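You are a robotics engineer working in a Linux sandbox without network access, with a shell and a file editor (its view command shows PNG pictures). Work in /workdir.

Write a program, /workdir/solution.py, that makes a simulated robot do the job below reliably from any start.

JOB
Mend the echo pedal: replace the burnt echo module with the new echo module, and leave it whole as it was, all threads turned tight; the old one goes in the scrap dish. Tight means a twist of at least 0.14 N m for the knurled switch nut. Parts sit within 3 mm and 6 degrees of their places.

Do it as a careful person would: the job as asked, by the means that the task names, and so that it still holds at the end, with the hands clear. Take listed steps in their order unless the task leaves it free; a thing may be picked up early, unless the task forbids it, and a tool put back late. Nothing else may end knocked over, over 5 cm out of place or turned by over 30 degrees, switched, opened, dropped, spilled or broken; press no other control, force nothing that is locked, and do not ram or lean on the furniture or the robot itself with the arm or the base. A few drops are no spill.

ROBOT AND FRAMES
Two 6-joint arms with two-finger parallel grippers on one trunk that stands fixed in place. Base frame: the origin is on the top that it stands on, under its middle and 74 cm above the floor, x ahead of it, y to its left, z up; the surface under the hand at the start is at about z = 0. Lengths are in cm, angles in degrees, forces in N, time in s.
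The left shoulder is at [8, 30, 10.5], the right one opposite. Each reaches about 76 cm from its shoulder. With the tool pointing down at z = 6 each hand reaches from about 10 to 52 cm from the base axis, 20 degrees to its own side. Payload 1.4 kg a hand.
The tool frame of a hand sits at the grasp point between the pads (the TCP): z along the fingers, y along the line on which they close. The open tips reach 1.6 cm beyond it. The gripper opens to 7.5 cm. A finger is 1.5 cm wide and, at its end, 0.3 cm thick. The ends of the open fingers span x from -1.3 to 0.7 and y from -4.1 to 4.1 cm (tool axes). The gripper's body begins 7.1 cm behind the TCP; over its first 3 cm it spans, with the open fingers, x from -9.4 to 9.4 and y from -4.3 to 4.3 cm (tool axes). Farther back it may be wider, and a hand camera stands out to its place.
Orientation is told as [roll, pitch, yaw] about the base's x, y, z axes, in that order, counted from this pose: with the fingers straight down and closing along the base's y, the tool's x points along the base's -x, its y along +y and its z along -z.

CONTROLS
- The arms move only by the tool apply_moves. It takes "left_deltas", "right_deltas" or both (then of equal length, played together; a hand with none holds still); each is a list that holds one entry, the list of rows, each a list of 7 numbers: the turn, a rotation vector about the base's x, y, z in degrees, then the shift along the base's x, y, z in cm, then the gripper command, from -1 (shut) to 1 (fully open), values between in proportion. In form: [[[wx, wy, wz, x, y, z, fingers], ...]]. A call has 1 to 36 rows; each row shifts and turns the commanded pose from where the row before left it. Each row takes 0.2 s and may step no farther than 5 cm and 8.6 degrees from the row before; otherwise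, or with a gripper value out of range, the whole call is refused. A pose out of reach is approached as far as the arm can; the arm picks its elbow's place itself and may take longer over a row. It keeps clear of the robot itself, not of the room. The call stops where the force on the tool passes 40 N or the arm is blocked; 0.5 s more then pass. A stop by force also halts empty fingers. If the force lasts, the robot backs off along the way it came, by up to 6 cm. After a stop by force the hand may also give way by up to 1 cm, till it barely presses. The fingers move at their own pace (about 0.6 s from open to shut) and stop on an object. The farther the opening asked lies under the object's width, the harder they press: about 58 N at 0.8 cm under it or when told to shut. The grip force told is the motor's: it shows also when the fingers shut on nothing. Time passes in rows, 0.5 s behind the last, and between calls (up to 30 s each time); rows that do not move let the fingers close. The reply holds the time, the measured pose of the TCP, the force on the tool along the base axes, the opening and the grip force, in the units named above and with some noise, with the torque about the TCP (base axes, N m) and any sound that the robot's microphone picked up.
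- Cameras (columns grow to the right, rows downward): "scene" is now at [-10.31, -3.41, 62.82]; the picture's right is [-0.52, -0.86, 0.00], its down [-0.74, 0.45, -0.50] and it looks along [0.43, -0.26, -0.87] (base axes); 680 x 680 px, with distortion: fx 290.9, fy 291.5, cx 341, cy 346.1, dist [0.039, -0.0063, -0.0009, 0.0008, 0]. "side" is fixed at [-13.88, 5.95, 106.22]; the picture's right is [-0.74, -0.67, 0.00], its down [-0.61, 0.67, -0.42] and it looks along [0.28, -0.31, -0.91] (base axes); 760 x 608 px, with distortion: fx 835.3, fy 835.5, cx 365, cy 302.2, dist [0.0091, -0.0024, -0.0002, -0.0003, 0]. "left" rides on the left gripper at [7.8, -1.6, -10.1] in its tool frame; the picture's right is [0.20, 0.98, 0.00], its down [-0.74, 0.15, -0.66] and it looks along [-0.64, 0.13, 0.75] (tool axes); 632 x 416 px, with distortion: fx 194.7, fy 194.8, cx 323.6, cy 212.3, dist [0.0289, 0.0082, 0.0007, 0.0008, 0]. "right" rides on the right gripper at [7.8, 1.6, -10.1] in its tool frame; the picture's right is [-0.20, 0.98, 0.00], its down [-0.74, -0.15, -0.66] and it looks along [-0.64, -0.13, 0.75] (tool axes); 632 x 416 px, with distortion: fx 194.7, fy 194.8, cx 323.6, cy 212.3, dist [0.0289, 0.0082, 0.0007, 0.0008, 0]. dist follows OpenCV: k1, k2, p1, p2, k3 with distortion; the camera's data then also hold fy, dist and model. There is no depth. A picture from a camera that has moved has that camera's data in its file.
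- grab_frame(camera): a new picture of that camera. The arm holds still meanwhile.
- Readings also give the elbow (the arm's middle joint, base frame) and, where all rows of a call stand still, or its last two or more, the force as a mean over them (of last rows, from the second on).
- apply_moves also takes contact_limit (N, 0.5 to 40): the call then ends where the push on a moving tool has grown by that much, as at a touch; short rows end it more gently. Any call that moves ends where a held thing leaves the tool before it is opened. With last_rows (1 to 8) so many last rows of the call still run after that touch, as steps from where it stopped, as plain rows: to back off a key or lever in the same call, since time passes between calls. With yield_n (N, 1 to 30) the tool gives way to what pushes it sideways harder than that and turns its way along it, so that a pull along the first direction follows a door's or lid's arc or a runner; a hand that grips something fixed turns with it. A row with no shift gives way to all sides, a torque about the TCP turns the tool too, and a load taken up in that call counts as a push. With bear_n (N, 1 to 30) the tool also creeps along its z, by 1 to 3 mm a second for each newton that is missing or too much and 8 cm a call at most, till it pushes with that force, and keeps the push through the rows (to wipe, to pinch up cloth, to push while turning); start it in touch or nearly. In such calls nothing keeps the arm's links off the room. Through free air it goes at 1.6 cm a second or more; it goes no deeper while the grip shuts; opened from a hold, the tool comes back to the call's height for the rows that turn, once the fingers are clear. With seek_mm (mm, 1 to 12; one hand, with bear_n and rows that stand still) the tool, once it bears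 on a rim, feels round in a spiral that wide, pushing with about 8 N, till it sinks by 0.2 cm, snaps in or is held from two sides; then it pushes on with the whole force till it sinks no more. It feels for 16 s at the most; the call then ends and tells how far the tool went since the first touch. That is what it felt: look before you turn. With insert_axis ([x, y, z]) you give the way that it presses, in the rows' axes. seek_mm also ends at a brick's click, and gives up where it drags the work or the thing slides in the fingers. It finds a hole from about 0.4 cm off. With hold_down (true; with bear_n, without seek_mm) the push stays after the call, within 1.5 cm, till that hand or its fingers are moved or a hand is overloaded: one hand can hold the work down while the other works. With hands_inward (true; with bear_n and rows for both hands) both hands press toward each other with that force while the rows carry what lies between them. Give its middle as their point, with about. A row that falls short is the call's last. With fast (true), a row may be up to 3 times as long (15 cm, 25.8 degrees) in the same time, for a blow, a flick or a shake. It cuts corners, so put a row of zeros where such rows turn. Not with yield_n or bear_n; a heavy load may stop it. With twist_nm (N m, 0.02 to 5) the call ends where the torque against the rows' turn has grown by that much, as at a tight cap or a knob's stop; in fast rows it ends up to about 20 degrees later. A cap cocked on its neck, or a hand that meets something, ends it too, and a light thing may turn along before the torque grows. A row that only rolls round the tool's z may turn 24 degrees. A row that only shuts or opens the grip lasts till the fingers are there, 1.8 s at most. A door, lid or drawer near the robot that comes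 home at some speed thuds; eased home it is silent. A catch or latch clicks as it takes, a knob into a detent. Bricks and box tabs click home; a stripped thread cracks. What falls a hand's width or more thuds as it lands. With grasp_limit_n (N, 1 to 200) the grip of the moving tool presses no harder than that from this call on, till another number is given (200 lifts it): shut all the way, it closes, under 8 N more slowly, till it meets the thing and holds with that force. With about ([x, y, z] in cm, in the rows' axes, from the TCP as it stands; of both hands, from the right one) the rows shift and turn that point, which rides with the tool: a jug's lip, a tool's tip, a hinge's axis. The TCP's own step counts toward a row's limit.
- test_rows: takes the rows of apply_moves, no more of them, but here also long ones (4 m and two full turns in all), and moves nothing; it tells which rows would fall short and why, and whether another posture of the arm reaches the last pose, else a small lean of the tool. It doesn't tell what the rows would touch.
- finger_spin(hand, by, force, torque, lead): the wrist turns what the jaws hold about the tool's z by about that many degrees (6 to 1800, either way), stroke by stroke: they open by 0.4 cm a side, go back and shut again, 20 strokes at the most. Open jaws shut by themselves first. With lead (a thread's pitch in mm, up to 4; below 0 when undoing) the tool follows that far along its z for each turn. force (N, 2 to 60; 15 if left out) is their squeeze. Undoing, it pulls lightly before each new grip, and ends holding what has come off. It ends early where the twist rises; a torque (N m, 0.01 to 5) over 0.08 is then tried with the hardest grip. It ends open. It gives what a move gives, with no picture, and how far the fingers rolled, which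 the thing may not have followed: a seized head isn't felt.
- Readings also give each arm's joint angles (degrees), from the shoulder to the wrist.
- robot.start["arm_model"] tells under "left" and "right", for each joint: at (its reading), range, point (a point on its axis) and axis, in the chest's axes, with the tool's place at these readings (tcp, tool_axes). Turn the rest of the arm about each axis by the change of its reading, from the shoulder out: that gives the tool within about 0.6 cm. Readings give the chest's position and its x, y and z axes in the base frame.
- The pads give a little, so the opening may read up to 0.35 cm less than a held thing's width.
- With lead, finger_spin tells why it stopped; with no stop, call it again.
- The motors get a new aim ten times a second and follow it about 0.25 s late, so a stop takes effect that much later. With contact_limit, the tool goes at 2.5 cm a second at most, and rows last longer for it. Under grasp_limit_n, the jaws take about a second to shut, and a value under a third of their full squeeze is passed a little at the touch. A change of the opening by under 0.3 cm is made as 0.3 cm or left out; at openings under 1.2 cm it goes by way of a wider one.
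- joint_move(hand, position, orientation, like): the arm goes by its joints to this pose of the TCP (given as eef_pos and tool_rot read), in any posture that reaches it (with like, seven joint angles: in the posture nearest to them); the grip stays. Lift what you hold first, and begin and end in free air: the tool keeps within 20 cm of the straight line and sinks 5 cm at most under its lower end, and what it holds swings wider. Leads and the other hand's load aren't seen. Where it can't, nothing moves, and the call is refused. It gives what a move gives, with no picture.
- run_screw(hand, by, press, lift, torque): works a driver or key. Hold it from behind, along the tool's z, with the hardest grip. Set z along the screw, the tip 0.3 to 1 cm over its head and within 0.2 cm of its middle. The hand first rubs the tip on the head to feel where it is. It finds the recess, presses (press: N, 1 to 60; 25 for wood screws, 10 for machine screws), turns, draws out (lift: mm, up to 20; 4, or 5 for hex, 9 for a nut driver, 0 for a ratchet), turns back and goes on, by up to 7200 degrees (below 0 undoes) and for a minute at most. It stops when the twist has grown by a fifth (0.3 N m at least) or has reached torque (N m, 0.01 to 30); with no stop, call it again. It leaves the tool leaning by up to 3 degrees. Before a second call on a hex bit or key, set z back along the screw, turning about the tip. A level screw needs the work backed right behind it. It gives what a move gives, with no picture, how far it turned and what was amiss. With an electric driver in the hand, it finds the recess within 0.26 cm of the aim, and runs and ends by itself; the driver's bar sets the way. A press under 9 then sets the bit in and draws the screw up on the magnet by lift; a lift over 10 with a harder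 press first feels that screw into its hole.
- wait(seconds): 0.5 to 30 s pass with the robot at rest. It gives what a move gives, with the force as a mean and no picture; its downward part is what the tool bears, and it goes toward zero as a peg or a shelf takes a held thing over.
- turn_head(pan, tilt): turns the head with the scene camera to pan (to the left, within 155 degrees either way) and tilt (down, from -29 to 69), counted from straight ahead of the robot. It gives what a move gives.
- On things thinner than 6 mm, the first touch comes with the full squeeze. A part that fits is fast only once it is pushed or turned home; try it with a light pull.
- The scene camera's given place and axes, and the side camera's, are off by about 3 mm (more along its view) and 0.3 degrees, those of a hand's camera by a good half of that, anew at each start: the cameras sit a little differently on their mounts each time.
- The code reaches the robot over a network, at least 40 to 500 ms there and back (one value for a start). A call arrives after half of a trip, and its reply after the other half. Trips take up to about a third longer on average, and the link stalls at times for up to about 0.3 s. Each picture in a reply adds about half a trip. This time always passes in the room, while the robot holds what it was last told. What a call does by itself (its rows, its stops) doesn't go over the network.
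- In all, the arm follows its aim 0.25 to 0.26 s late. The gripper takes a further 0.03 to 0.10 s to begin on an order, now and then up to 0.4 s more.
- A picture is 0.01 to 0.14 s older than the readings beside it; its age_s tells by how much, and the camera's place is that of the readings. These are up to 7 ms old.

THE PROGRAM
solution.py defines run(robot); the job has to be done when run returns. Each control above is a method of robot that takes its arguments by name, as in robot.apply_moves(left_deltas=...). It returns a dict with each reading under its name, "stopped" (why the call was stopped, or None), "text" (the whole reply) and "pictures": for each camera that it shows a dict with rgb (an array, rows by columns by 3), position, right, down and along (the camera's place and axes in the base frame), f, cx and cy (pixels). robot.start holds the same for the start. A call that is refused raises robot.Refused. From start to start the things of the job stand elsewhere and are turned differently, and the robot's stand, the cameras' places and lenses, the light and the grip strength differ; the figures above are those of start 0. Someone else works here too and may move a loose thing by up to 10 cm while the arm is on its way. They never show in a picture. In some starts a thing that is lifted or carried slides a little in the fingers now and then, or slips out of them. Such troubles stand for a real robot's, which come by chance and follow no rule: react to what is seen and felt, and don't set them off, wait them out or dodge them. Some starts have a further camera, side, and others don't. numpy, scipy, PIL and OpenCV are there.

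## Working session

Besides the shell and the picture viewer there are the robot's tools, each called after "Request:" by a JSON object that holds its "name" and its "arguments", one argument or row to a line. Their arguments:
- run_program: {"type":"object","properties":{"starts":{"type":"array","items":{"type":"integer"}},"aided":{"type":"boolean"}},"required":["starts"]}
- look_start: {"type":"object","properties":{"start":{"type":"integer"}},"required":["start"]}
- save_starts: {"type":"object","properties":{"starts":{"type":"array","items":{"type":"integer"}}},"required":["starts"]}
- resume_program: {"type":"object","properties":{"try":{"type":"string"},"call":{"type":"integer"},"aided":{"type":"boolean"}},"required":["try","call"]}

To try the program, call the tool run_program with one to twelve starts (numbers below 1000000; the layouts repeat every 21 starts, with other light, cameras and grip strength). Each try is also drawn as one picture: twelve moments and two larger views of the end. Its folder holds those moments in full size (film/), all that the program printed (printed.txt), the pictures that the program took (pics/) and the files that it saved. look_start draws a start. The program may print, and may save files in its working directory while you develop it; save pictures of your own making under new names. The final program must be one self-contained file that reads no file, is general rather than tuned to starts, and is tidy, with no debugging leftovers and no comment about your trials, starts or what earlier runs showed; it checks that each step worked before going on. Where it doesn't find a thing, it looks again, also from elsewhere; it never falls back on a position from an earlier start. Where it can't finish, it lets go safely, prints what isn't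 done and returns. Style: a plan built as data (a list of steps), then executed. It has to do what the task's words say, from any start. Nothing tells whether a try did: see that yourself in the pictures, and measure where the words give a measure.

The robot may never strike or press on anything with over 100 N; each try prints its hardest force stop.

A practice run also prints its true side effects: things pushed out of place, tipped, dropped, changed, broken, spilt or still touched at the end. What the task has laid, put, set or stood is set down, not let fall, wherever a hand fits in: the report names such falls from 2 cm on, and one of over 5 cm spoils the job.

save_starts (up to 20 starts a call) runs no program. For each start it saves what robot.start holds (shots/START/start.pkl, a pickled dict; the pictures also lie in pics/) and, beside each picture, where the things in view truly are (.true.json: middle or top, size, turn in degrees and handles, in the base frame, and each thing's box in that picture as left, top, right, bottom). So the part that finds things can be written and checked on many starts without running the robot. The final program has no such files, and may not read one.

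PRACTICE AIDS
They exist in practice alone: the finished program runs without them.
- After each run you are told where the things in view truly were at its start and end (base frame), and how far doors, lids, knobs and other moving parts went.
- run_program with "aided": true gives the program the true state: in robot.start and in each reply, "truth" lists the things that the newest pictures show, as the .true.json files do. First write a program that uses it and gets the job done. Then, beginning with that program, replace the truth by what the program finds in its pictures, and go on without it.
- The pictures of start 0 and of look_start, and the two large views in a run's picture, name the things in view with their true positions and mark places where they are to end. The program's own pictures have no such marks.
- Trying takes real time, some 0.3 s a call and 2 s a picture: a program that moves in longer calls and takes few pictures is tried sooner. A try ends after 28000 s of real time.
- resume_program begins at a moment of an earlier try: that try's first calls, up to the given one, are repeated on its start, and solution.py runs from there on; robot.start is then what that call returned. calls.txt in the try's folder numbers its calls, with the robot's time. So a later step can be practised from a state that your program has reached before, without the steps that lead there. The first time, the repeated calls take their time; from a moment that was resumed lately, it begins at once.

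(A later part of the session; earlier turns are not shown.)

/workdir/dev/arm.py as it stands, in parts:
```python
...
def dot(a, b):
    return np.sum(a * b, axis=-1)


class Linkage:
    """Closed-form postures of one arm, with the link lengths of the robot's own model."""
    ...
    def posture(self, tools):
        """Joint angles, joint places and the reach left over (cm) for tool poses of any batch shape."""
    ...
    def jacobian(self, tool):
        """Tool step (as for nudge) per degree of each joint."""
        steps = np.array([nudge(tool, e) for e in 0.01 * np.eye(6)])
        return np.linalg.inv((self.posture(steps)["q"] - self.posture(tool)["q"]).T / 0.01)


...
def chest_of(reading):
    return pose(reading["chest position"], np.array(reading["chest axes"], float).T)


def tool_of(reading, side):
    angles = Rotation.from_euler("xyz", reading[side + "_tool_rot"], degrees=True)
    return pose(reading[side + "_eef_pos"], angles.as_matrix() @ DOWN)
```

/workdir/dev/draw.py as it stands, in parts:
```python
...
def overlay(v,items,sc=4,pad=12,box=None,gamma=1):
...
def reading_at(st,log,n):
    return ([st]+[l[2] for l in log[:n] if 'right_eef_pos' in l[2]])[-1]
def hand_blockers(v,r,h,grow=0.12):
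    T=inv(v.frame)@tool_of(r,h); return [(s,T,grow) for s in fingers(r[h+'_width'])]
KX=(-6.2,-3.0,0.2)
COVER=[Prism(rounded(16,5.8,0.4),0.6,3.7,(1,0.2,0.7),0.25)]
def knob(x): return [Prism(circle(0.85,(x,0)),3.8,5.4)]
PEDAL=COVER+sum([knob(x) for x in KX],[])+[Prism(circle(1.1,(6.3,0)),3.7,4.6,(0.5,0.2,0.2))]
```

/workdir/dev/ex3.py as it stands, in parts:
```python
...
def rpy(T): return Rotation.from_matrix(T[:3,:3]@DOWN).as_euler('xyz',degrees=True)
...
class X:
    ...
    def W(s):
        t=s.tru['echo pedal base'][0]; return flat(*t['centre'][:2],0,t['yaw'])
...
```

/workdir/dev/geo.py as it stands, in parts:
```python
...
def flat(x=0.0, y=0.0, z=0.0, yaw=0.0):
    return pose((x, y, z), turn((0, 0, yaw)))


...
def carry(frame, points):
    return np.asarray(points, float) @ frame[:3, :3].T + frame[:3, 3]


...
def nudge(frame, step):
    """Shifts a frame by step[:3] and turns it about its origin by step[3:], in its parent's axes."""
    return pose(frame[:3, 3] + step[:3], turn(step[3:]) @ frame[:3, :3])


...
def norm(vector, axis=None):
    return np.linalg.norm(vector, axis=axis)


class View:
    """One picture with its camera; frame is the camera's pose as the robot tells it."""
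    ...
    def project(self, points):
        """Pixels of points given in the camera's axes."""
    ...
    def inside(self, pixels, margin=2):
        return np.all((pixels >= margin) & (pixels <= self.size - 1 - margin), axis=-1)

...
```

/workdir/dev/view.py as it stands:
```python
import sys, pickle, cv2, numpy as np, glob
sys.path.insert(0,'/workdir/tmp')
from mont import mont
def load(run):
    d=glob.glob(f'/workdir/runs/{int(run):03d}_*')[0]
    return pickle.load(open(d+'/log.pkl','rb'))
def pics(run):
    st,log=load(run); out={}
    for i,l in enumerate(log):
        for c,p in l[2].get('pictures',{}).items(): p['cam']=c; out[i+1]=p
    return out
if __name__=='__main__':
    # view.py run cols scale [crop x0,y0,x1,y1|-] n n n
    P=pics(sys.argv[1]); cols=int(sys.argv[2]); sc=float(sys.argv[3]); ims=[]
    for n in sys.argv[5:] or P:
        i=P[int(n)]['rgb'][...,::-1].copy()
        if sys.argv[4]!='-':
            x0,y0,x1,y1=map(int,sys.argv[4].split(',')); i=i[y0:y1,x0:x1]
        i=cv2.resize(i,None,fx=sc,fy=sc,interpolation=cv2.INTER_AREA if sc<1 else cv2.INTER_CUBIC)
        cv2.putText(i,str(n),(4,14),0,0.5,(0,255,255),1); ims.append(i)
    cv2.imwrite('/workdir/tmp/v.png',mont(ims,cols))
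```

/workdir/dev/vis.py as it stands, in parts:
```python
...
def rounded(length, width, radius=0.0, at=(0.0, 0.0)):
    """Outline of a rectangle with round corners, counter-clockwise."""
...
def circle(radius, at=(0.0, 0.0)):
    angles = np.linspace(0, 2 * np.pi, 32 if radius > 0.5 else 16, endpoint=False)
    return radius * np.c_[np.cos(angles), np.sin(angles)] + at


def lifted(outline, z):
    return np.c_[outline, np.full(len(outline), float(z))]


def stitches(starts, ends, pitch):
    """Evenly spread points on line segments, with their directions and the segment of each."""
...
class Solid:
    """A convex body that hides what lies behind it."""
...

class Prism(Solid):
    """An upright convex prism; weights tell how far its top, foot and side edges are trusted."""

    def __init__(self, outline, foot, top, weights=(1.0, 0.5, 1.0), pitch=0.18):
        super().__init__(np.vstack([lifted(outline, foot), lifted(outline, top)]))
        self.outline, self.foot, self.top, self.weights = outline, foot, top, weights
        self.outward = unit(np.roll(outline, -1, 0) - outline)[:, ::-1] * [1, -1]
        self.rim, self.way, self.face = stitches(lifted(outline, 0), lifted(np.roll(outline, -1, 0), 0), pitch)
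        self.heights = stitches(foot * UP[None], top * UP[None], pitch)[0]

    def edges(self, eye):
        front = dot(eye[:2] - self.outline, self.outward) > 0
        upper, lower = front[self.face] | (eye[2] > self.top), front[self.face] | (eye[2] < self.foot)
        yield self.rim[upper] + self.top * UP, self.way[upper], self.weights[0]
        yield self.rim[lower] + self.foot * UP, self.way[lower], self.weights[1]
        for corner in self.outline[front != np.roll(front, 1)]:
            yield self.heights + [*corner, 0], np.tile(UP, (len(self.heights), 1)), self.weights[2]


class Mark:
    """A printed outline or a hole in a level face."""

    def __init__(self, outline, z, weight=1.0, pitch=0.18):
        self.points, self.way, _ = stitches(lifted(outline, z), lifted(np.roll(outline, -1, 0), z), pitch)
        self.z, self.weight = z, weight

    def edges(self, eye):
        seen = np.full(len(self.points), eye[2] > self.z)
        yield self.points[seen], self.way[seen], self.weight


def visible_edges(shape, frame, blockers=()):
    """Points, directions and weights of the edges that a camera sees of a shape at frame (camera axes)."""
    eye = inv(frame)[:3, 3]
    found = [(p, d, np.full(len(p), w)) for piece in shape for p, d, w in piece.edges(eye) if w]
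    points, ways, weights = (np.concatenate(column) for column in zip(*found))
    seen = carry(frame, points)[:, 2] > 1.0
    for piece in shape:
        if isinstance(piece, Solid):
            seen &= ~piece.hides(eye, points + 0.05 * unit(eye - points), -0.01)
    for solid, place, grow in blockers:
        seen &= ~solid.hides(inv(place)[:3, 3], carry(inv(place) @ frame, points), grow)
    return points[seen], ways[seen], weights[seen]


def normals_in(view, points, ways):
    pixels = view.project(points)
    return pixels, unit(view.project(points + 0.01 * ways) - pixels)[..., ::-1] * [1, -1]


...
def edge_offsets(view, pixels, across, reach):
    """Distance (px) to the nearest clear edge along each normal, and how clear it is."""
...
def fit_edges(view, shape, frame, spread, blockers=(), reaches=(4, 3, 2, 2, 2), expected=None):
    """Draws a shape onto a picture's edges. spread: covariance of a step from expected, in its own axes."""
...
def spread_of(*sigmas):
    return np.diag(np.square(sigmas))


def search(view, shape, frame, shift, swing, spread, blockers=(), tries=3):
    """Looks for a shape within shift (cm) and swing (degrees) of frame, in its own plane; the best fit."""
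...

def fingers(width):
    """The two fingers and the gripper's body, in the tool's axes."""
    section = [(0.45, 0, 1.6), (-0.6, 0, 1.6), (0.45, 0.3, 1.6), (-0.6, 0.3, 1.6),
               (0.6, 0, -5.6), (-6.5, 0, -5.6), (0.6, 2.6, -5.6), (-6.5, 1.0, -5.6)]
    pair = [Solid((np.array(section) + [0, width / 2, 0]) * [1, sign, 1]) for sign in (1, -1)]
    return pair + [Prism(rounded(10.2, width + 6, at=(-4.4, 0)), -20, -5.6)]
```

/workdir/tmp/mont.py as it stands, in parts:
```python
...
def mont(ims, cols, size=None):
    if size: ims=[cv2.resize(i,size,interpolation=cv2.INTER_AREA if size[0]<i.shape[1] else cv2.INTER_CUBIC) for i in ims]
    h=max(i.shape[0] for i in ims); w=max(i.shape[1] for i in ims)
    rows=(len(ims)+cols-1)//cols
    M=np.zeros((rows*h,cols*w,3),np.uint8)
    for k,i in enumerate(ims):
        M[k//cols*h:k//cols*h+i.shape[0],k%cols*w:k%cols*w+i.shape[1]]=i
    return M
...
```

View /workdir/tmp/v.png

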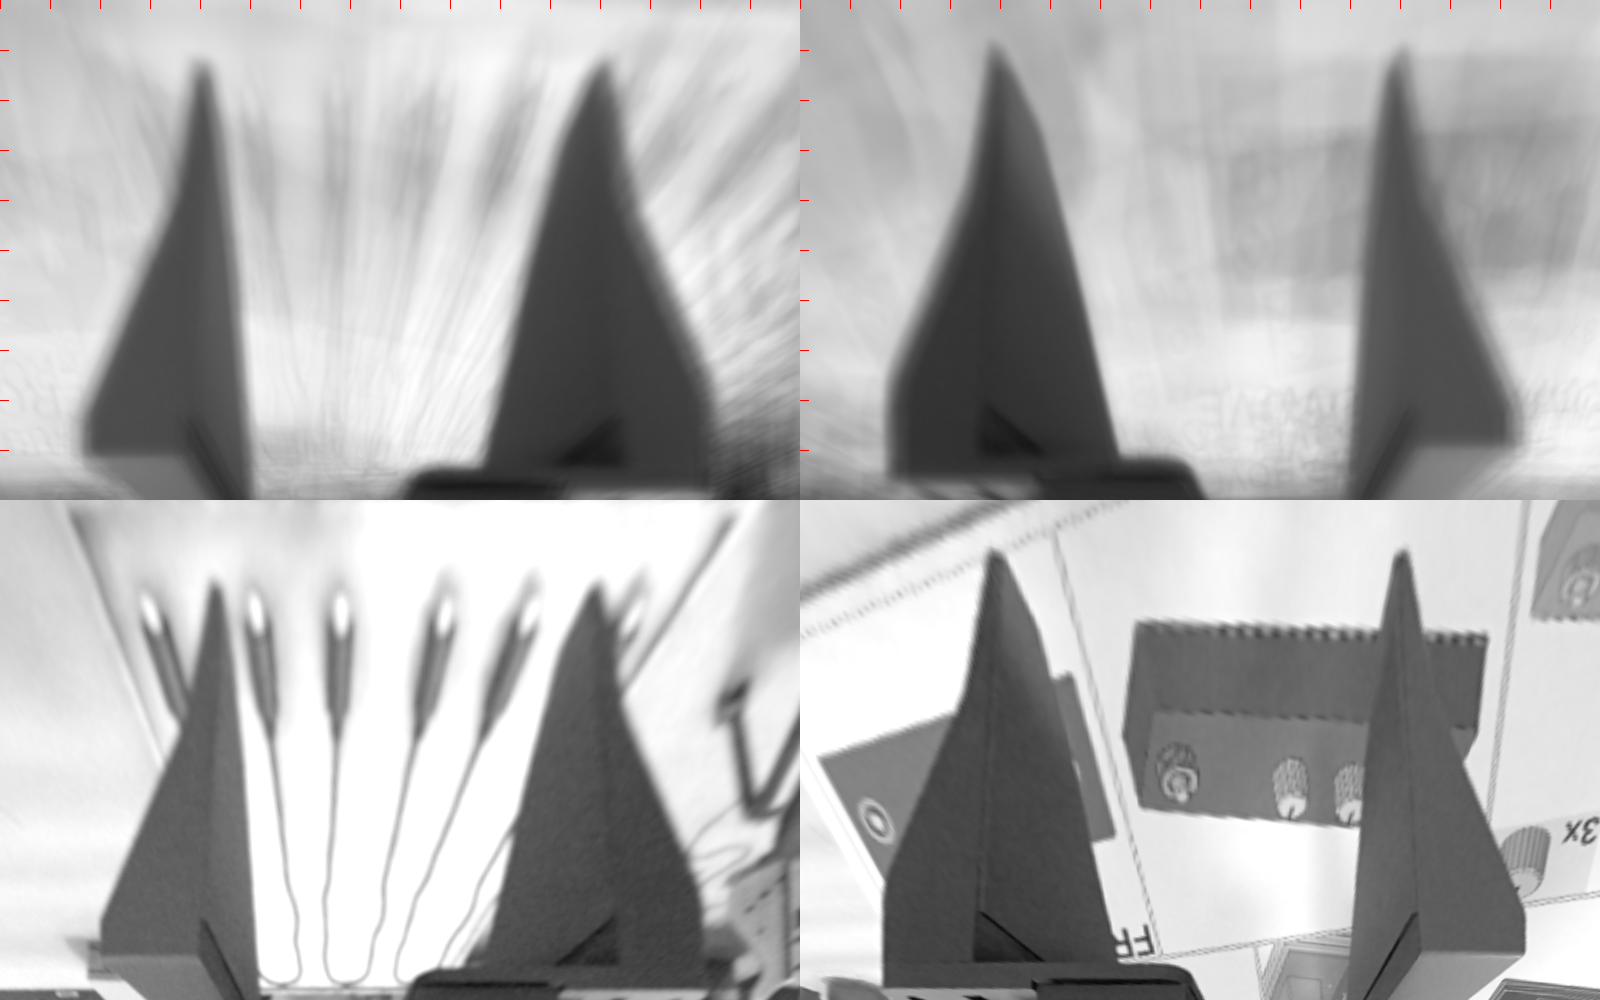

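```bash
cd /workdir; python3 - <<'E'
s=open('dev/vis.py').read()
a=s.index('class Prism'); b=s.index('def visible_edges')
s=s[:a]+'''class Prism(Solid):
    """An upright convex prism, drawn in by taper at its top; weights: trust in its top, foot and side edges."""

    def __init__(self, outline, foot, top, weights=(1.0, 0.5, 1.0), pitch=0.18, taper=1.0):
        crown = outline.mean(0) + taper * (outline - outline.mean(0))
        self.rings = [lifted(crown, top), lifted(outline, foot)]
        super().__init__(np.vstack(self.rings))
        self.weights = weights
        self.rims = [stitches(ring, np.roll(ring, -1, 0), pitch) for ring in self.rings]
        self.ribs = stitches(self.rings[1], self.rings[0], pitch)
        self.outward = np.cross(np.roll(self.rings[1], -1, 0) - self.rings[1], self.rings[0] - self.rings[1])

    def edges(self, eye):
        front = dot(eye - self.rings[1], self.outward) > 0
        above, below = eye[2] > self.rings[0][0, 2], eye[2] < self.rings[1][0, 2]
        shown = (front | above, front | below, front != np.roll(front, 1))
        for (points, ways, owner), seen, weight in zip([*self.rims, self.ribs], shown, self.weights):
            yield points[seen[owner]], ways[seen[owner]], weight


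class Mark:
    """A line through points: a printed outline, the rim of a hole or a silhouette."""

    def __init__(self, points, weight=1.0, pitch=0.18):
        points = np.asarray(points, float)
        self.points, self.ways, _ = stitches(points[:-1], points[1:], pitch)
        self.weight = weight

    def edges(self, eye):
        yield self.points, self.ways, self.weight


def loop(outline, z, weight=1.0):
    return Mark(lifted(np.vstack([outline, outline[:1]]), z), weight)


'''+s[b:]
open('dev/vis.py','w').write(s)
E
cat > dev/shapefit.py <<'E'
from ex3 import *
def refine(make,theta,data,spread,steps=6,free=None,scale=None):
    """data: list of [view,frame,blockers,extra,expected]"""
    theta=np.array(theta,float); free=list(range(len(theta))) if free is None else free
    for it in range(steps):
        H=np.eye(len(free))*5; g=np.zeros(len(free)); ms=[]; res=[]
        for d in data:
            v,T,bl,ex,T0=d; sh=make(theta,ex); f=fit_edges(v,sh,T,spread,bl,(3,2,2) if it else (6,4,3,2,2),T0); d[1]=T=f.frame; ms.append(f.match)
            if f.match<0.55: continue
            p,w,wt=visible_edges(sh,T,bl); px,ac=normals_in(v,carry(T,p),w@T[:3,:3].T); k=v.inside(px,4); p,wt,px,ac=p[k],wt[k],px[k],ac[k]
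            off,cl=edge_offsets(v,px,ac,2); W=wt*cl/(1+(off/0.7)**2)**2; res.append(np.sqrt((W*off**2).sum()/W.sum()))
            Jp=np.stack([dot(v.project(carry(T@nudge(np.eye(4),e),p))-px,ac) for e in 1e-3*np.eye(6)],1)/1e-3
            Jt=[]
            for i in free:
                t=theta.copy(); t[i]+=1e-3; eye=inv(T)[:3,3]; q=np.concatenate([a for pc in make(t,ex) for a,b,c in pc.edges(eye) if c])
                q=q[np.argmin(norm(p[:,None]-q[None],2),1)]; dd=dot(v.project(carry(T,q))-px,ac)/1e-3; Jt.append(np.where(norm(q-p,1)<0.01,dd,0))
            Jt=np.array(Jt).T; A=Jp.T@(Jp*W[:,None])+np.linalg.inv(spread); B=Jt.T@(Jp*W[:,None])
            H+=Jt.T@(Jt*W[:,None])-B@np.linalg.solve(A,B.T); g+=Jt.T@(W*off)
        theta[free]+=np.linalg.solve(H,g); print(it,np.round(theta,3).tolist(),'match',np.mean(ms).round(3),'res',np.mean(res).round(3))
    return theta
E
cat > dev/fing2.py <<'E'
from shapefit import *
def make(t,w):
    t0,t1,z1,t2,xa,xb,xc,y0,x2=t
    outer=np.array([(0.7,t0,1.5),(0.7,t1,z1),(x2,t2,-4.6)]); inner=np.array([(0.55,y0,1.6),(xa,y0,1.6),(xb,y0,-0.6),(xc,y0,-3.0)])
    return [Mark((l+[0,w/2,0])*[1,s,1],1,0.12) for s in(1,-1) for l in (outer,inner)]
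data=[];tag=[]
for n in range(0,40,2):
    st=pickle.load(open(f'/workdir/shots/{n}/start.pkl','rb'))
    for h in ('left','right'):
        v=View(st['pictures'][h]); T=inv(v.frame)@tool_of(st,h); data.append([v,T,(),st[h+'_width'],T]); tag.append((n,h))
for run,ns in ((9,(4,8,10,22,32,36)),(11,(34,36,42)),(13,(199,201,204))):
    st,log=load(run)
    for n in ns:
        h=log[n-1][1]['camera']; v=View(log[n-1][2]['pictures'][h]); r=reading_at(st,log,n); T=inv(v.frame)@tool_of(r,h); data.append([v,T,(),r[h+'_width'],T]); tag.append((f'r{run}',h))
th=refine(make,[0.25,0.55,-1.1,2.0,-0.5,-1.6,-3.3,0,0.7],data,spread_of(.3,.3,.3,.1,.1,.1),8,[0,1,2,3,4,5,6])
for h in('left','right'):
    E=np.array([gap(inv(d[4])@d[1],np.eye(4)) for d,t in zip(data,tag) if t[1]==h and not isinstance(t[0],str)]); print(h,E.mean(0),E.std(0))
for d,t in zip(data,tag):
    if t[0]==8 or isinstance(t[0],str): print(t,d[3],gap(inv(d[4])@d[1],np.eye(4)),inv(d[1])[:3,3],inv(d[4])[:3,3],fit_edges(d[0],make(th,d[3]),d[1],spread_of(.3,.3,.3,.1,.1,.1)).match)
cv2.imwrite('/workdir/tmp/v.png',mont([overlay(d[0],[(make(th,d[3]),d[1],())],3,box=(190,150,490,290),gamma=0.6) for d in (data[0],data[3],data[40],data[42])],2))
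E
cd dev; time python3 fing2.py
```

```text
0 [0.198, 0.63, -1.134, 2.065, -0.48, -1.937, -3.566, 0.0, 0.7] match 0.653 res 0.33
1 [0.184, 0.667, -1.216, 2.074, -0.467, -2.141, -3.66, 0.0, 0.7] match 0.82 res 0.281
2 [0.183, 0.676, -1.229, 2.083, -0.48, -2.214, -3.723, 0.0, 0.7] match 0.882 res 0.237
3 [0.189, 0.68, -1.214, 2.095, -0.489, -2.239, -3.766, 0.0, 0.7] match 0.897 res 0.228
4 [0.194, 0.682, -1.2, 2.104, -0.497, -2.242, -3.804, 0.0, 0.7] match 0.897 res 0.224
5 [0.201, 0.687, -1.186, 2.115, -0.497, -2.236, -3.829, 0.0, 0.7] match 0.892 res 0.221
6 [0.207, 0.69, -1.175, 2.122, -0.497, -2.232, -3.845, 0.0, 0.7] match 0.889 res 0.218
7 [0.208, 0.69, -1.173, 2.123, -0.497, -2.231, -3.856, 0.0, 0.7] match 0.885 res 0.217
left [ 0.03 -0.04 -0.18  0.01  0.    0.01] [0.14 0.14 0.16 0.04 0.02 0.02]
right [ 0.03  0.01 -0.    0.02 -0.   -0.02] [0.13 0.12 0.14 0.05 0.02 0.02]
(8, 'left') 7.5 [-0.05  0.15 -0.03 -0.   -0.    0.02] [  7.79  -1.65 -10.17] [  7.74  -1.5  -10.2 ] 0.9318181818181818
(8, 'right') 7.5 [ 0.08  0.03  0.13  0.03  0.02 -0.03] [  7.64   1.58 -10.07] [ 7.72  1.62 -9.94] 0.95
('r9', 'left') 2.53 [ 0.06  0.13 -0.24 -0.04 -0.02 -0.01] [ 7.65 -1.61 -9.92] [  7.72  -1.49 -10.16] 0.8227272727272728
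('r9', 'left') 2.53 [ 0.08  0.11 -0.28 -0.01 -0.01 -0.02] [ 7.64 -1.62 -9.92] [  7.72  -1.52 -10.2 ] 0.8363636363636363
('r9', 'right') 0.0 [-0.11 -0.1   0.13  0.   -0.01  0.  ] [  7.84   1.63 -10.15] [  7.73   1.53 -10.02] 0.4909090909090909
('r9', 'right') 0.0 [ 0.01 -0.04 -0.04 -0.01 -0.    0.  ] [ 7.71  1.6  -9.97] [  7.72   1.56 -10.01] 0.44545454545454544
('r9', 'left') 2.53 [ 0.1   0.1  -0.26 -0.04 -0.02 -0.01] [ 7.63 -1.61 -9.89] [  7.73  -1.52 -10.15] 0.8318181818181818
('r9', 'left') 2.53 [ 0.13  0.09 -0.39  0.04 -0.02 -0.03] [ 7.59 -1.59 -9.79] [  7.72  -1.5  -10.18] 0.7863636363636364
('r11', 'right') 3.2 [ 0.13  0.02 -0.08  0.02 -0.01  0.  ] [ 7.54  1.57 -9.88] [ 7.67  1.59 -9.96] 0.9136363636363637
('r11', 'left') 0.0 [-0.24  0.12  0.04  0.02 -0.02 -0.  ] [  7.99  -1.69 -10.24] [  7.75  -1.57 -10.19] 0.4863636363636364
('r11', 'right') 3.2 [ 0.14  0.04 -0.09  0.03 -0.   -0.  ] [ 7.55  1.56 -9.89] [ 7.69  1.61 -9.97] 0.9045454545454545
('r13', 'right') 3.45 [ 0.14  0.07 -0.09  0.05 -0.01  0.  ] [ 7.54  1.55 -9.84] [ 7.68  1.63 -9.93] 0.8590909090909091
('r13', 'right') 7.45 [ 0.09 -0.02  0.09  0.05  0.   -0.04] [  7.65   1.58 -10.05] [ 7.74  1.57 -9.96] 0.9181818181818182
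('r13', 'right') 7.45 [ 0.1  -0.04  0.09  0.06 -0.   -0.04] [  7.65   1.58 -10.06] [ 7.76  1.55 -9.97] 0.9090909090909091
real	0m6.992s
user	0m6.726s
sys	0m0.382s
```

View /workdir/tmp/v.png

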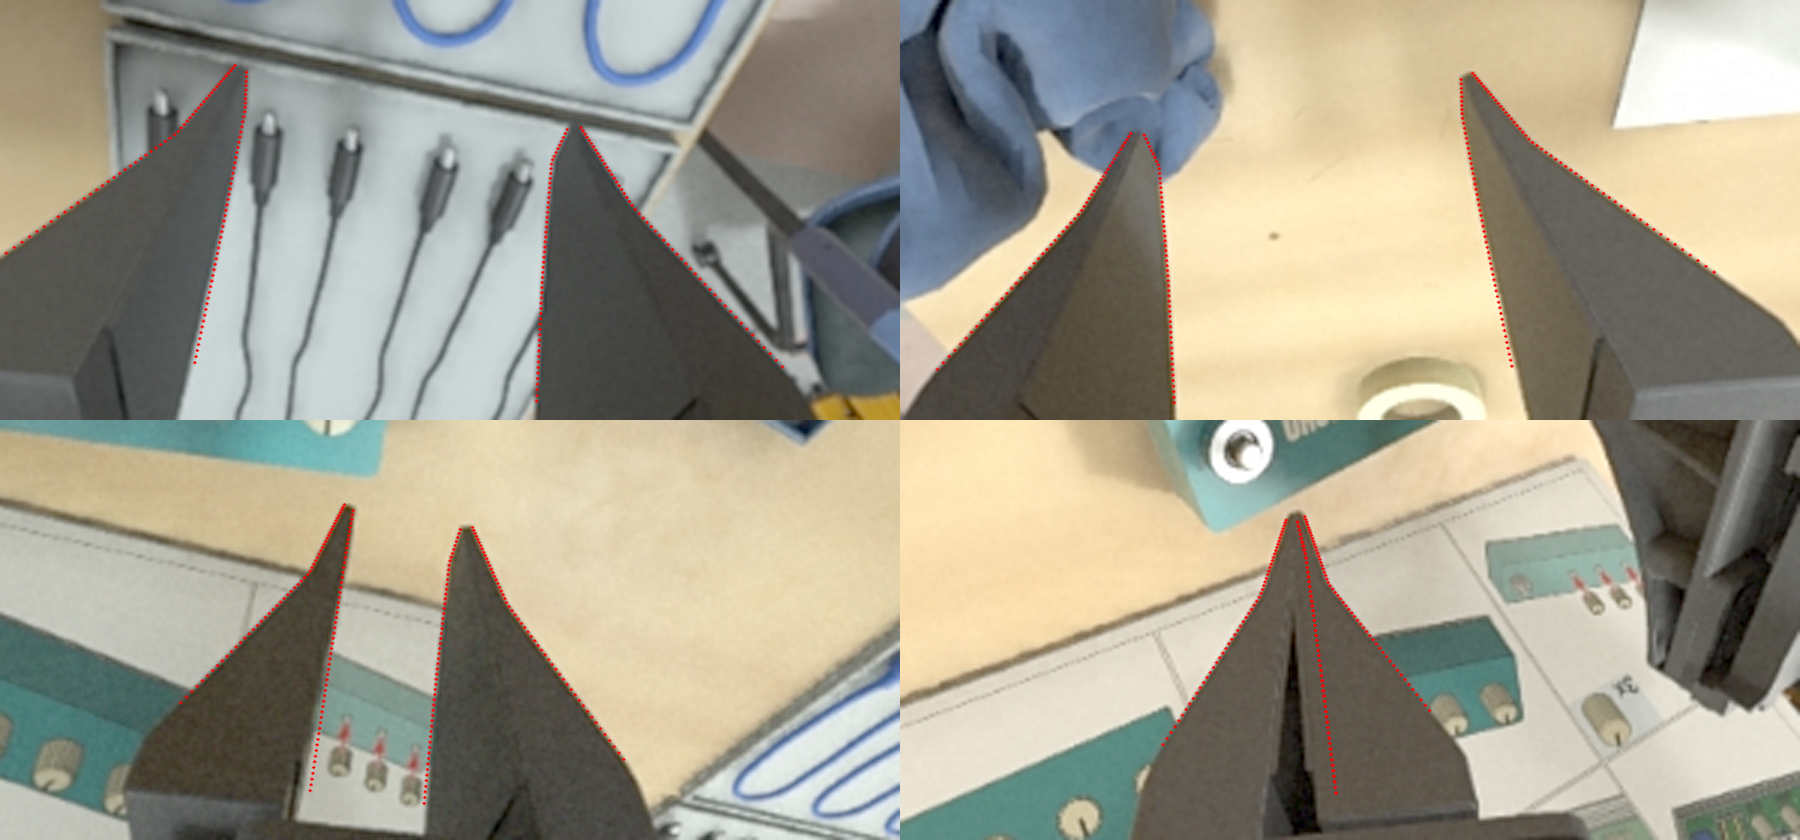

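```bash
cd /workdir/dev; python3 - <<'E'
s=open('fing2.py').read()
s=s.replace("t0,t1,z1,t2,xa,xb,xc,y0,x2=t","t0,t1,z1,t2,xa,xb,xc,y0,x2,yb,yc,x1=t").replace("(xb,y0,-0.6),(xc,y0,-3.0)","(xb,yb,-0.6),(xc,yc,-3.0)").replace("(0.7,t1,z1)","(x1,t1,z1)")
s=s.replace("[0.25,0.55,-1.1,2.0,-0.5,-1.6,-3.3,0,0.7],data,spread_of(.3,.3,.3,.1,.1,.1),8,[0,1,2,3,4,5,6])","[0.21,0.69,-1.17,2.12,-0.5,-2.2,-3.8,0,0.7,0.05,0.1,0.7],data,spread_of(.3,.3,.3,.1,.1,.1),14,[0,1,2,3,4,5,6,7,8,9,10,11])")
s=s.replace("((9,(4,8,10,22,32,36)),(11,(34,36,42)),(13,(199,201,204)))","((9,(4,8,32,36)),(11,(34,42,46,50)),(13,(199,201,204)))")
open('fing2.py','w').write(s)
E
python3 fing2.py | tail -17
cat > ped2.py <<'E'
from shapefit import *
import glob
def make(t,ex):
    W,rc,rk,tp,zk,x0,dx,rn,zn,xn,zf,L=t
    return [Prism(rounded(L,W,rc),0.6,3.7,(1,0.0,0.7),0.25)]+[Prism(circle(rk,(x0+i*dx,0)),zf,zk,taper=tp) for i in range(3)]+[Prism(circle(rn,(xn,0)),3.7,zn,(0.5,0.2,0.2))]
D=pickle.load(open('/workdir/tmp/cal.pkl','rb')); data=[]
for d in sorted(glob.glob('/workdir/runs/008_*')):
    st,log=pickle.load(open(d+'/log.pkl','rb'))
    for h in ('left','right'):
        rows=D[d,h][3]
        for i,l in enumerate(log):
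            if l[0]=='grab_frame' and l[1]['camera']==h:
                v=View(l[2]['pictures'][h]); r=reading_at(st,log,i); f=[x[2] for x in rows if np.allclose(x[0],v.frame)]
                if f and i%2: data.append([v,f[0].frame,hand_blockers(v,r,h),None,f[0].frame])
print(len(data))
th=refine(make,[5.8,0.4,0.85,0.92,5.4,-6.2,3.2,1.1,4.6,6.3,3.8,16],data,spread_of(3,3,3,20,20,20),6,list(range(11)))
E=np.array([inv(d[1])[:3,3]-inv(d[4])[:3,3] for d in data]); print(E.mean(0),E.std(0))
cv2.imwrite('/workdir/tmp/v.png',mont([overlay(d[0],[(make(th,d[3]),d[1],d[2])],4,gamma=0.8)[:500,:900] for d in (data[0],data[13],data[30],data[42])],2))
E
time python3 ped2.py
```

```text
12 [0.267, 0.734, -1.097, 2.18, -0.46, -2.334, -4.52, 0.002, 0.715, 0.042, 0.202, 0.697] match 0.966 res 0.177
13 [0.277, 0.737, -1.093, 2.189, -0.452, -2.337, -4.52, 0.004, 0.72, 0.046, 0.206, 0.704] match 0.966 res 0.177
left [-0.04 -0.03 -0.17  0.02  0.   -0.01] [0.14 0.14 0.16 0.05 0.02 0.03]
right [-0.04 -0.    0.01  0.01 -0.    0.  ] [0.13 0.12 0.14 0.05 0.02 0.02]
(8, 'left') 7.5 [-0.12  0.17 -0.03  0.01 -0.01 -0.  ] [  7.86  -1.67 -10.17] [  7.74  -1.5  -10.2 ] 0.9867256637168141
(8, 'right') 7.5 [ 0.01  0.02  0.13  0.02  0.02 -0.01] [  7.71   1.6  -10.07] [ 7.72  1.62 -9.94] 0.9911504424778761
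('r9', 'left') 2.53 [-0.11  0.16 -0.09 -0.03 -0.01  0.02] [  7.82  -1.65 -10.07] [  7.72  -1.49 -10.16] 0.9380530973451328
('r9', 'left') 2.53 [-0.09  0.14 -0.12 -0.01 -0.01  0.02] [  7.81  -1.66 -10.08] [  7.72  -1.52 -10.2 ] 0.9734513274336283
('r9', 'left') 2.53 [-0.08  0.14 -0.08 -0.04 -0.01  0.02] [  7.81  -1.66 -10.08] [  7.73  -1.52 -10.15] 0.9292035398230089
('r9', 'left') 2.53 [-0.06  0.13 -0.18  0.04 -0.01 -0.01] [  7.78  -1.63 -10.  ] [  7.72  -1.5  -10.18] 0.8495575221238938
('r11', 'right') 3.2 [-0.02 -0.01  0.05 -0.01  0.    0.01] [  7.69   1.6  -10.01] [ 7.67  1.59 -9.96] 0.9778761061946902
('r11', 'right') 3.2 [-0.01  0.01  0.04  0.01  0.01 -0.01] [  7.7    1.59 -10.02] [ 7.69  1.61 -9.97] 0.9778761061946902
('r11', 'right') 3.2 [ 0.01  0.01  0.04  0.01  0.01 -0.02] [  7.7    1.58 -10.01] [ 7.71  1.59 -9.97] 0.9823008849557522
('r11', 'right') 3.2 [ 0.    0.04  0.06  0.04  0.02 -0.02] [  7.7    1.59 -10.03] [ 7.7   1.63 -9.97] 0.9778761061946902
('r13', 'right') 3.45 [-0.02  0.04  0.07  0.06  0.   -0.02] [ 7.7   1.58 -9.99] [ 7.68  1.63 -9.93] 0.9469026548672567
('r13', 'right') 7.45 [ 0.02 -0.03  0.1   0.05 -0.   -0.03] [  7.72   1.6  -10.05] [ 7.74  1.57 -9.96] 0.9734513274336283
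('r13', 'right') 7.45 [ 0.03 -0.05  0.09  0.06 -0.   -0.02] [  7.72   1.6  -10.07] [ 7.76  1.55 -9.97] 0.9557522123893806
55
0 [5.807, 0.434, 0.848, 0.94, 5.361, -6.204, 3.203, 1.076, 4.612, 6.309, 3.805, 16.0] match 0.827 res 0.271
1 [5.809, 0.446, 0.846, 0.96, 5.335, -6.206, 3.203, 1.061, 4.618, 6.312, 3.806, 16.0] match 0.869 res 0.259
2 [5.808, 0.452, 0.844, 0.974, 5.318, -6.207, 3.202, 1.051, 4.618, 6.309, 3.806, 16.0] match 0.899 res 0.245
3 [5.808, 0.454, 0.843, 0.982, 5.308, -6.205, 3.201, 1.046, 4.617, 6.305, 3.805, 16.0] match 0.91 res 0.235
4 [5.808, 0.455, 0.843, 0.985, 5.305, -6.204, 3.201, 1.043, 4.615, 6.303, 3.806, 16.0] match 0.911 res 0.23
5 [5.808, 0.455, 0.844, 0.986, 5.303, -6.204, 3.2, 1.042, 4.615, 6.302, 3.806, 16.0] match 0.91 res 0.228
[-0.04 -0.06 -0.16] [0.09 0.13 0.12]
real	0m37.373s
user	0m36.300s
sys	0m1.169s
```

View /workdir/tmp/v.png

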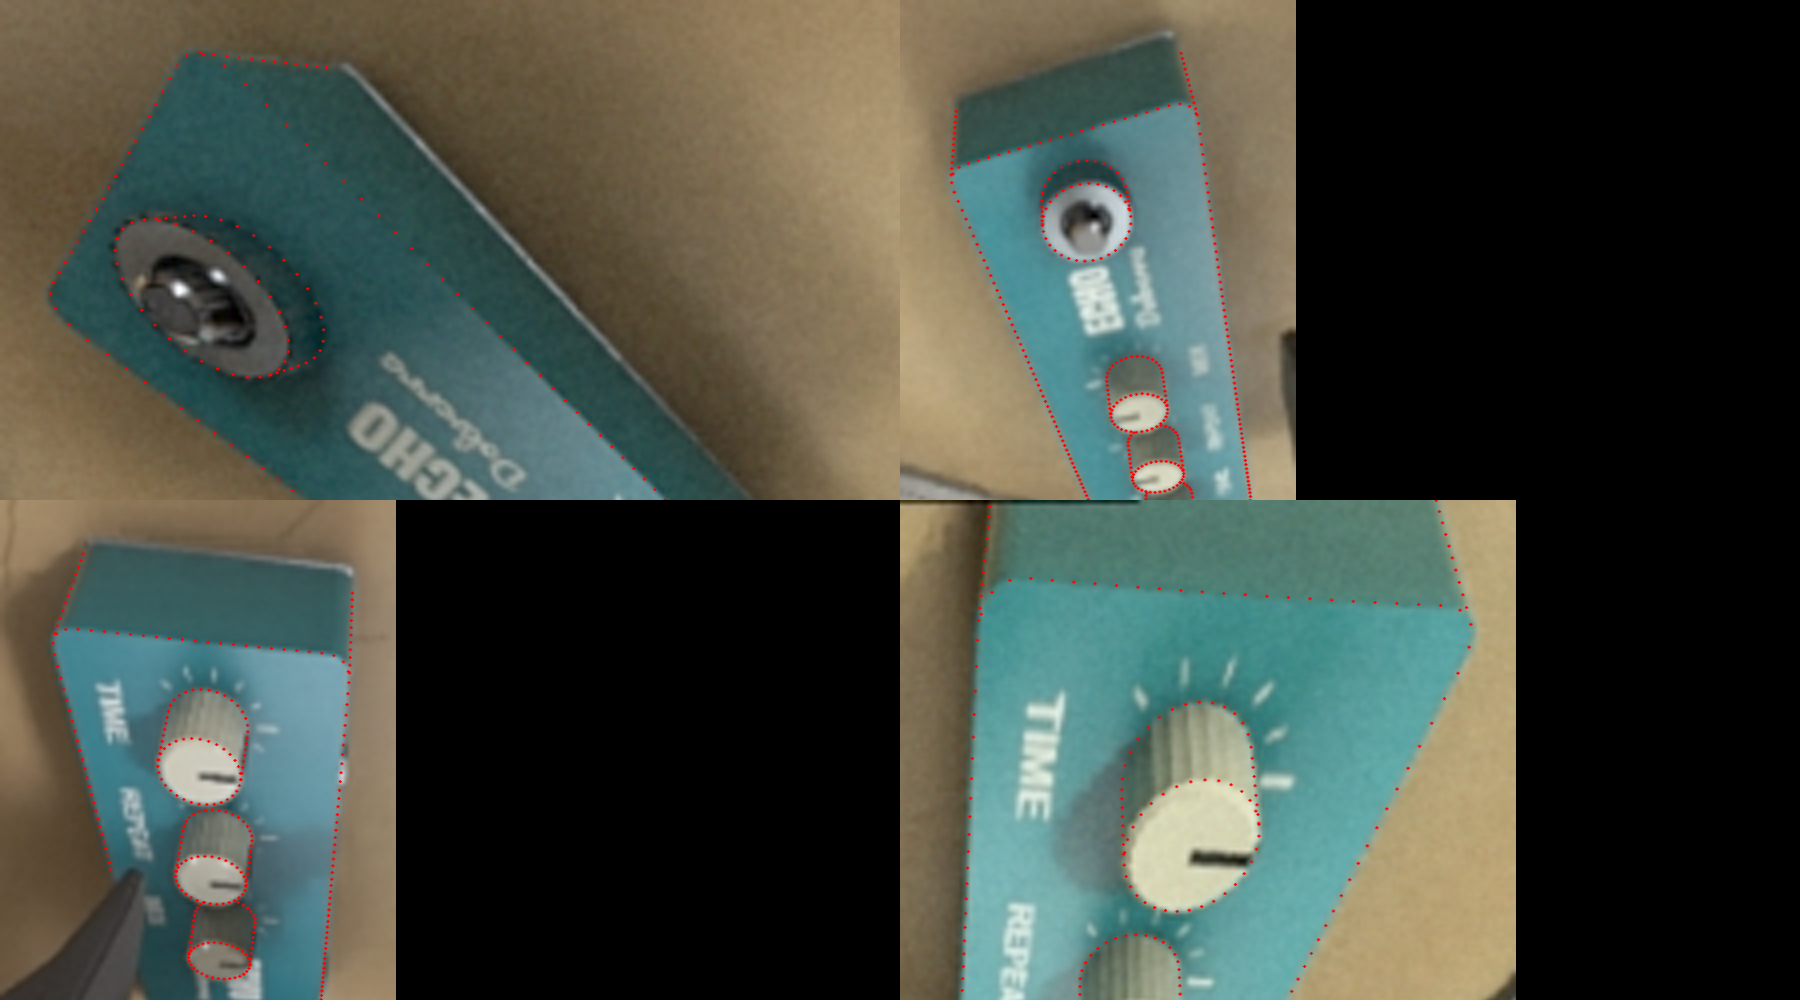

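```bash
cd /workdir/dev; python3 - <<'E'
s=open('vis.py').read()
a=s.index('def fingers(width)')
s=s[:a]+'''def finger_lines(width):
    """The fingers' outline as their own camera sees it, in the tool's axes."""
    outer = [(0.7, 0.27, 1.5), (0.7, 0.735, -1.1), (0.71, 2.18, -4.6)]
    inner = [(0.55, 0, 1.6), (-0.46, 0, 1.6), (-2.33, 0.04, -0.6), (-4.52, 0.2, -3.0)]
    return [Mark((np.array(line) + [0, width / 2, 0]) * [1, sign, 1], pitch=0.12)
            for sign in (1, -1) for line in (outer, inner)]


def gripper(width):
    """The fingers and the gripper's body as solids, in the tool's axes."""
    tip = [(0.7, 0, 1.6), (-0.46, 0, 1.6), (0.7, 0.27, 1.6), (-0.46, 0.27, 1.6)]
    waist = [(0.7, 0, -1.1), (0.7, 0.74, -1.1), (-2.8, 0, -1.1), (-2.8, 0.5, -1.1)]
    root = [(0.7, 0, -5.6), (0.7, 2.6, -5.6), (-6.9, 0, -5.6), (-6.9, 1.0, -5.6)]
    return [Solid((np.array(part) + [0, width / 2, 0]) * [1, sign, 1])
            for sign in (1, -1) for part in (tip + waist, waist + root)
            ] + [Prism(rounded(10.2, width + 5.2, at=(-4.4, 0)), -20, -5.6, pitch=9)]
'''
open('vis.py','w').write(s)
s=open('draw.py').read()
s=s.replace("fingers(r[h","gripper(r[h").replace("rounded(16,5.8,0.4),0.6,3.7,(1,0.2,0.7)","rounded(16,5.81,0.45),0.6,3.7,(1,0.0,0.7)").replace("circle(0.85,(x,0)),3.8,5.4","circle(0.84,(x,0)),3.8,5.3").replace("circle(1.1,(6.3,0)),3.7,4.6,","circle(1.04,(6.3,0)),3.7,4.61,")
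open('draw.py','w').write(s)
E
cat > cal1.py <<'E'
from ex3 import *
import glob
out={}
for d in sorted(glob.glob('/workdir/runs/008_*')):
    st,log=pickle.load(open(d+'/log.pkl','rb'))
    t=[t for t in st['truth'] if t['name']=='echo pedal cover'][0]; W=flat(*t['centre'][:2],0,t['yaw'])
    for h in ('left','right'):
        rows=[]; ped=W; M=[]; prev=None
        for i,l in enumerate(log):
            if l[0]=='grab_frame' and l[1]['camera']==h:
                v=View(l[2]['pictures'][h]); r=reading_at(st,log,i); T=tool_of(r,h)
                g=fit_edges(v,finger_lines(r[h+'_width']),inv(v.frame)@T,spread_of(.3,.3,.3,.1,.1,.1),(),(8,6,4,3,2,2))
                if g.match>0.8: M.append(gap(inv(g.frame),inv(T)@v.frame))
                bl=hand_blockers(v,r,h)
                f=search(v,PEDAL,inv(v.frame)@ped,2.5,8,spread_of(1,1,1,4,4,4),bl)
                f=fit_edges(v,PEDAL,f.frame,spread_of(3,3,3,20,20,20),bl)
                q=np.array(r[h+'_joint angles'])[[0,1,3,4,5,6]]
                if f.match>0.7 and f.seen>150: rows.append((v.frame,T,f,q,q-(q if prev is None else prev),inv(g.frame) if g.match>0.8 else None))
                prev=q
        out[d,h]=(st['arm_model'][h],chest_of(st),W,rows); M=np.array(M); print(d[-8:],h,len(rows),len(M),M.mean(0),M.std(0),np.std([r[5][:3,3] for r in rows if r[5] is not None],0))
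pickle.dump(out,open('/workdir/tmp/cal.pkl','wb'))
E
python3 cal1.py
cat > cal2.py <<'E'
from ex3 import *
D=pickle.load(open('/workdir/tmp/cal.pkl','rb'))
def skew(v): return np.array([[0,-v[2],v[1]],[v[2],0,-v[0]],[-v[1],v[0],0]])
def shiftJ(J,a,b): return np.vstack([J[:3]-skew(b-a)@J[3:]*np.pi/180,J[3:]])
for mode in (0,1,2):
  print('mode',mode)
  for (d,h),(m,ch,W,rows) in D.items():
    K=Linkage(m,ch); A=[];b=[];ex=[]
    Ms=[r[5] for r in rows if r[5] is not None]; M0=nudge(Ms[0],np.mean([gap(x,Ms[0]) for x in Ms],0))
    for C,T,f,q,dq,_ in rows:
        Tt=W@inv(f.frame)@inv(M0)
        e=gap(Tt,T); J=K.jacobian(T); P=K.posture(T)
        M=shiftJ(np.kron(np.eye(2),T[:3,:3]),T[:3,3],T[:3,3])
        Wp=shiftJ(np.eye(6),W[:3,3],T[:3,3])
        com=carry(T,[-4,0,-11]); tau=-(shiftJ(J,T[:3,3],com)[2])*57.3/20   # gravity lever /20cm
        A.append(np.hstack([J,M,Wp,J*np.sign(dq),J*tau,J*np.tanh(tau*20)])); b.append(e); ex.append((J,T))
    A=np.array(A); b=np.array(b); e=1e-4
    w=1/np.array([.05,.05,.05,.2,.2,.2]); pr=1/np.r_[[2]*6,[.15]*3,[.2]*3,.03,.03,.03,.01,.01,.3,[0.3 if mode else e]*6,[0.5 if mode>1 else e]*6,[0.3 if mode>1 else e]*6]
    x=np.linalg.lstsq(np.vstack([(A*w[:,None]).reshape(-1,36),np.diag(pr)]),np.r_[(b*w).ravel(),np.zeros(36)],rcond=None)[0]
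    r=b-A@x
    print(d[-7:],h[0],*([x[:6],'mount',x[6:12]] if mode==0 else [x[18:24]] if mode==1 else [x[24:30],x[30:36]]),'res',r.std(0))
E
python3 cal2.py
```

```text
_start12 left 14 14 [ 0.12  0.21  0.09 -0.   -0.   -0.01] [0.05 0.03 0.03 0.02 0.01 0.01] [0.01 0.01 0.02]
_start12 right 14 14 [-0.    0.04 -0.07 -0.04  0.02  0.01] [0.05 0.02 0.03 0.01 0.01 0.01] [0.01 0.02 0.02]
_start27 left 14 14 [ 0.18  0.1   0.1  -0.06 -0.01  0.02] [0.07 0.04 0.02 0.01 0.   0.01] [0.01 0.01 0.01]
_start27 right 14 14 [-0.14 -0.08  0.12 -0.06 -0.    0.03] [0.05 0.03 0.02 0.01 0.01 0.01] [0.01 0.01 0.01]
_start36 left 14 14 [ 0.29  0.24 -0.01 -0.02  0.01  0.  ] [0.05 0.05 0.04 0.03 0.01 0.01] [0.01 0.01 0.02]
_start36 right 14 14 [ 0.23  0.11 -0.21  0.02  0.03 -0.01] [0.04 0.03 0.03 0.02 0.01 0.01] [0.01 0.01 0.02]
8_start8 left 14 14 [ 0.06 -0.12 -0.03  0.02  0.01 -0.01] [0.04 0.07 0.02 0.02 0.01 0.01] [0.01 0.02 0.02]
8_start8 right 14 14 [-0.04  0.01 -0.12 -0.03  0.    0.02] [0.04 0.04 0.03 0.03 0.01 0.02] [0.01 0.02 0.01]
mode 0
start12 l [0.7  0.49 0.53 1.21 0.73 0.27] mount [-0.11 -0.04 -0.34  0.24 -0.13  0.01] res [0.1  0.06 0.05 0.13 0.12 0.18]
start12 r [-1.3   0.61  0.52  0.68  1.16 -2.47] mount [-0.06  0.02 -0.29 -0.23  0.07 -0.03] res [0.05 0.07 0.05 0.29 0.19 0.18]
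start27 l [ 0.95 -0.26  1.55 -0.51 -1.79 -2.2 ] mount [-0.12 -0.04 -0.28  0.08 -0.16 -0.02] res [0.05 0.03 0.13 0.18 0.15 0.28]
start27 r [ 1.14 -0.19  0.92 -1.51 -0.88  4.08] mount [-0.04 -0.05 -0.17 -0.04 -0.23  0.05] res [0.08 0.05 0.15 0.22 0.35 0.25]
start36 l [-1.93  0.03 -0.02 -2.15  1.65  2.13] mount [-0.1  -0.02 -0.16 -0.04  0.09  0.02] res [0.09 0.05 0.08 0.18 0.26 0.13]
start36 r [-1.34  0.83  0.59  0.69 -0.27  2.34] mount [ 0.01  0.07 -0.48  0.03  0.01  0.01] res [0.06 0.09 0.07 0.45 0.36 0.27]
_start8 l [ 1.34  1.14 -0.9   3.09  1.89  2.26] mount [-0.08 -0.09 -0.27  0.16  0.31  0.04] res [0.1  0.08 0.09 0.2  0.5  0.18]
_start8 r [ 1.22 -0.53  1.33 -1.88 -0.48  1.95] mount [-0.11 -0.05 -0.28  0.07  0.06  0.03] res [0.07 0.05 0.15 0.26 0.19 0.27]
mode 1
start12 l [ 0.12 -0.04 -0.02 -0.06 -0.09  0.02] res [0.06 0.05 0.05 0.13 0.14 0.16]
start12 r [-0.11 -0.05 -0.04 -0.07  0.01 -0.01] res [0.04 0.06 0.05 0.27 0.18 0.18]
start27 l [ 0.05  0.11 -0.07 -0.1  -0.04  0.16] res [0.05 0.03 0.1  0.15 0.16 0.22]
start27 r [-0.09  0.3   0.17  0.07  0.05 -0.02] res [0.05 0.05 0.11 0.23 0.31 0.24]
start36 l [ 0.09  0.01 -0.01 -0.08 -0.12 -0.06] res [0.07 0.05 0.08 0.18 0.26 0.12]
start36 r [-0.14 -0.14 -0.05  0.01 -0.03  0.08] res [0.05 0.08 0.07 0.45 0.34 0.21]
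_start8 l [ 0.1  -0.01  0.09 -0.04  0.03  0.05] res [0.08 0.07 0.08 0.24 0.47 0.16]
_start8 r [-0.05  0.08 -0.01 -0.04  0.1  -0.2 ] res [0.07 0.04 0.14 0.28 0.17 0.14]
mode 2
start12 l [-0.    0.27  0.53 -0.    0.   -0.  ] [-0.   -0.   -0.01  0.1  -0.06 -0.  ] res [0.06 0.03 0.03 0.12 0.14 0.17]
start12 r [-0.    0.01  0.23  0.28  0.05 -0.  ] [-0.    0.01 -0.01  0.17  0.13 -0.  ] res [0.04 0.06 0.05 0.2  0.16 0.18]
start27 l [ 0.    0.91  0.23  0.19  0.02 -0.  ] [ 0.   -0.04  0.03  0.03  0.13 -0.01] res [0.05 0.02 0.08 0.14 0.17 0.21]
start27 r [ 0.    1.   -0.46  0.45  0.05  0.  ] [ 0.   -0.06  0.05  0.24  0.44  0.01] res [0.05 0.03 0.04 0.21 0.16 0.25]
start36 l [-0.    0.51  0.36  0.01  0.02  0.  ] [-0.   -0.02 -0.02  0.19  0.04  0.  ] res [0.07 0.03 0.06 0.17 0.23 0.12]
start36 r [-0.    0.09  0.59  0.37 -0.    0.  ] [-0.    0.01 -0.02  0.22 -0.03  0.  ] res [0.05 0.08 0.06 0.32 0.3  0.21]
_start8 l [-0.   -0.06  0.93  0.54  0.02  0.  ] [-0.01  0.03 -0.06  0.1   0.09  0.  ] res [0.07 0.05 0.07 0.28 0.42 0.15]
_start8 r [ 0.    1.29 -0.57  0.29 -0.04 -0.  ] [ 0.   -0.06  0.04  0.24  0.36 -0.  ] res [0.06 0.04 0.07 0.26 0.25 0.17]
```

```bash
cd /workdir/dev; cat > chk.py <<'E'
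from ex3 import *
D=pickle.load(open('/workdir/tmp/cal.pkl','rb'))
M={}
for h in('left','right'):
    Ms=[r[5] for r in D['/workdir/runs/008_start8',h][3]]; M[h]=nudge(Ms[0],np.mean([gap(x,Ms[0]) for x in Ms],0))
for run,n,state,sh in ((9,22,'009_start8/state39',PEDAL),(9,28,'009_start8/state39',PEDAL),(9,39,'009_start8/state39',PEDAL),(11,46,'011_start8/state119',COVER+PEDAL[-1:]),(11,50,'011_start8/state119',COVER+PEDAL[-1:]),(13,3,'011_start8/state119',COVER+PEDAL[-1:])):
    st,log=load(run); h=log[n-1][1]['camera']; v=View(log[n-1][2]['pictures'][h]); r=reading_at(st,log,n); S=pickle.load(open(f'/workdir/runs/{state}.pkl','rb'))
    bl=[(s,inv(M[h]),0.12) for s in gripper(r[h+'_width'])]
    f=search(v,sh,inv(v.frame)@S['ped'][h],1,3,spread_of(1,1,1,4,4,4),bl); f=fit_edges(v,sh,f.frame,spread_of(3,3,3,20,20,20),bl)
    L=inv(f.frame)@inv(M[h]); w=r[h+'_width']/2
    print(run,n,h,round(f.match,2),int(f.seen),L[:3,3],rpy(L),'tip z',carry(L,[(x,y,1.6) for x in(-.46,.7) for y in(-w-.27,w+.27)])[:,2],'sd',0.3*np.sqrt(np.diag(np.linalg.inv(f.information))))
E
python3 chk.py
```

```text
9 22 right 0.91 349 [ 3.62 -0.22  6.59] [30.34 -0.06 90.27] tip z [5.07 5.34 5.07 5.34] sd [0.01 0.01 0.01 0.09 0.06 0.04]
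9 28 right 0.9 343 [2.95 0.16 5.19] [35.02 -0.53 88.98] tip z [3.73 4.04 3.72 4.03] sd [0.   0.01 0.01 0.08 0.05 0.04]
9 39 left 0.8 312 [-6.21  0.12  5.46] [-0.53 -0.62 89.93] tip z [3.88 3.86 3.87 3.85] sd [0.   0.01 0.01 0.08 0.05 0.03]
11 46 right 0.92 201 [6.37 0.02 6.33] [-0.24 -0.58 90.52] tip z [4.74 4.73 4.73 4.72] sd [0.   0.01 0.01 0.08 0.1  0.05]
11 50 right 0.93 193 [6.46 0.16 5.38] [-0.43 -0.66 90.31] tip z [3.8  3.77 3.79 3.76] sd [0.   0.01 0.01 0.07 0.09 0.05]
13 3 right 0.96 106 [6.36 0.03 5.51] [ 0.19 -0.85 10.1 ] tip z [3.91 3.92 3.89 3.9 ] sd [0.01 0.02 0.01 0.35 0.15 0.04]
```

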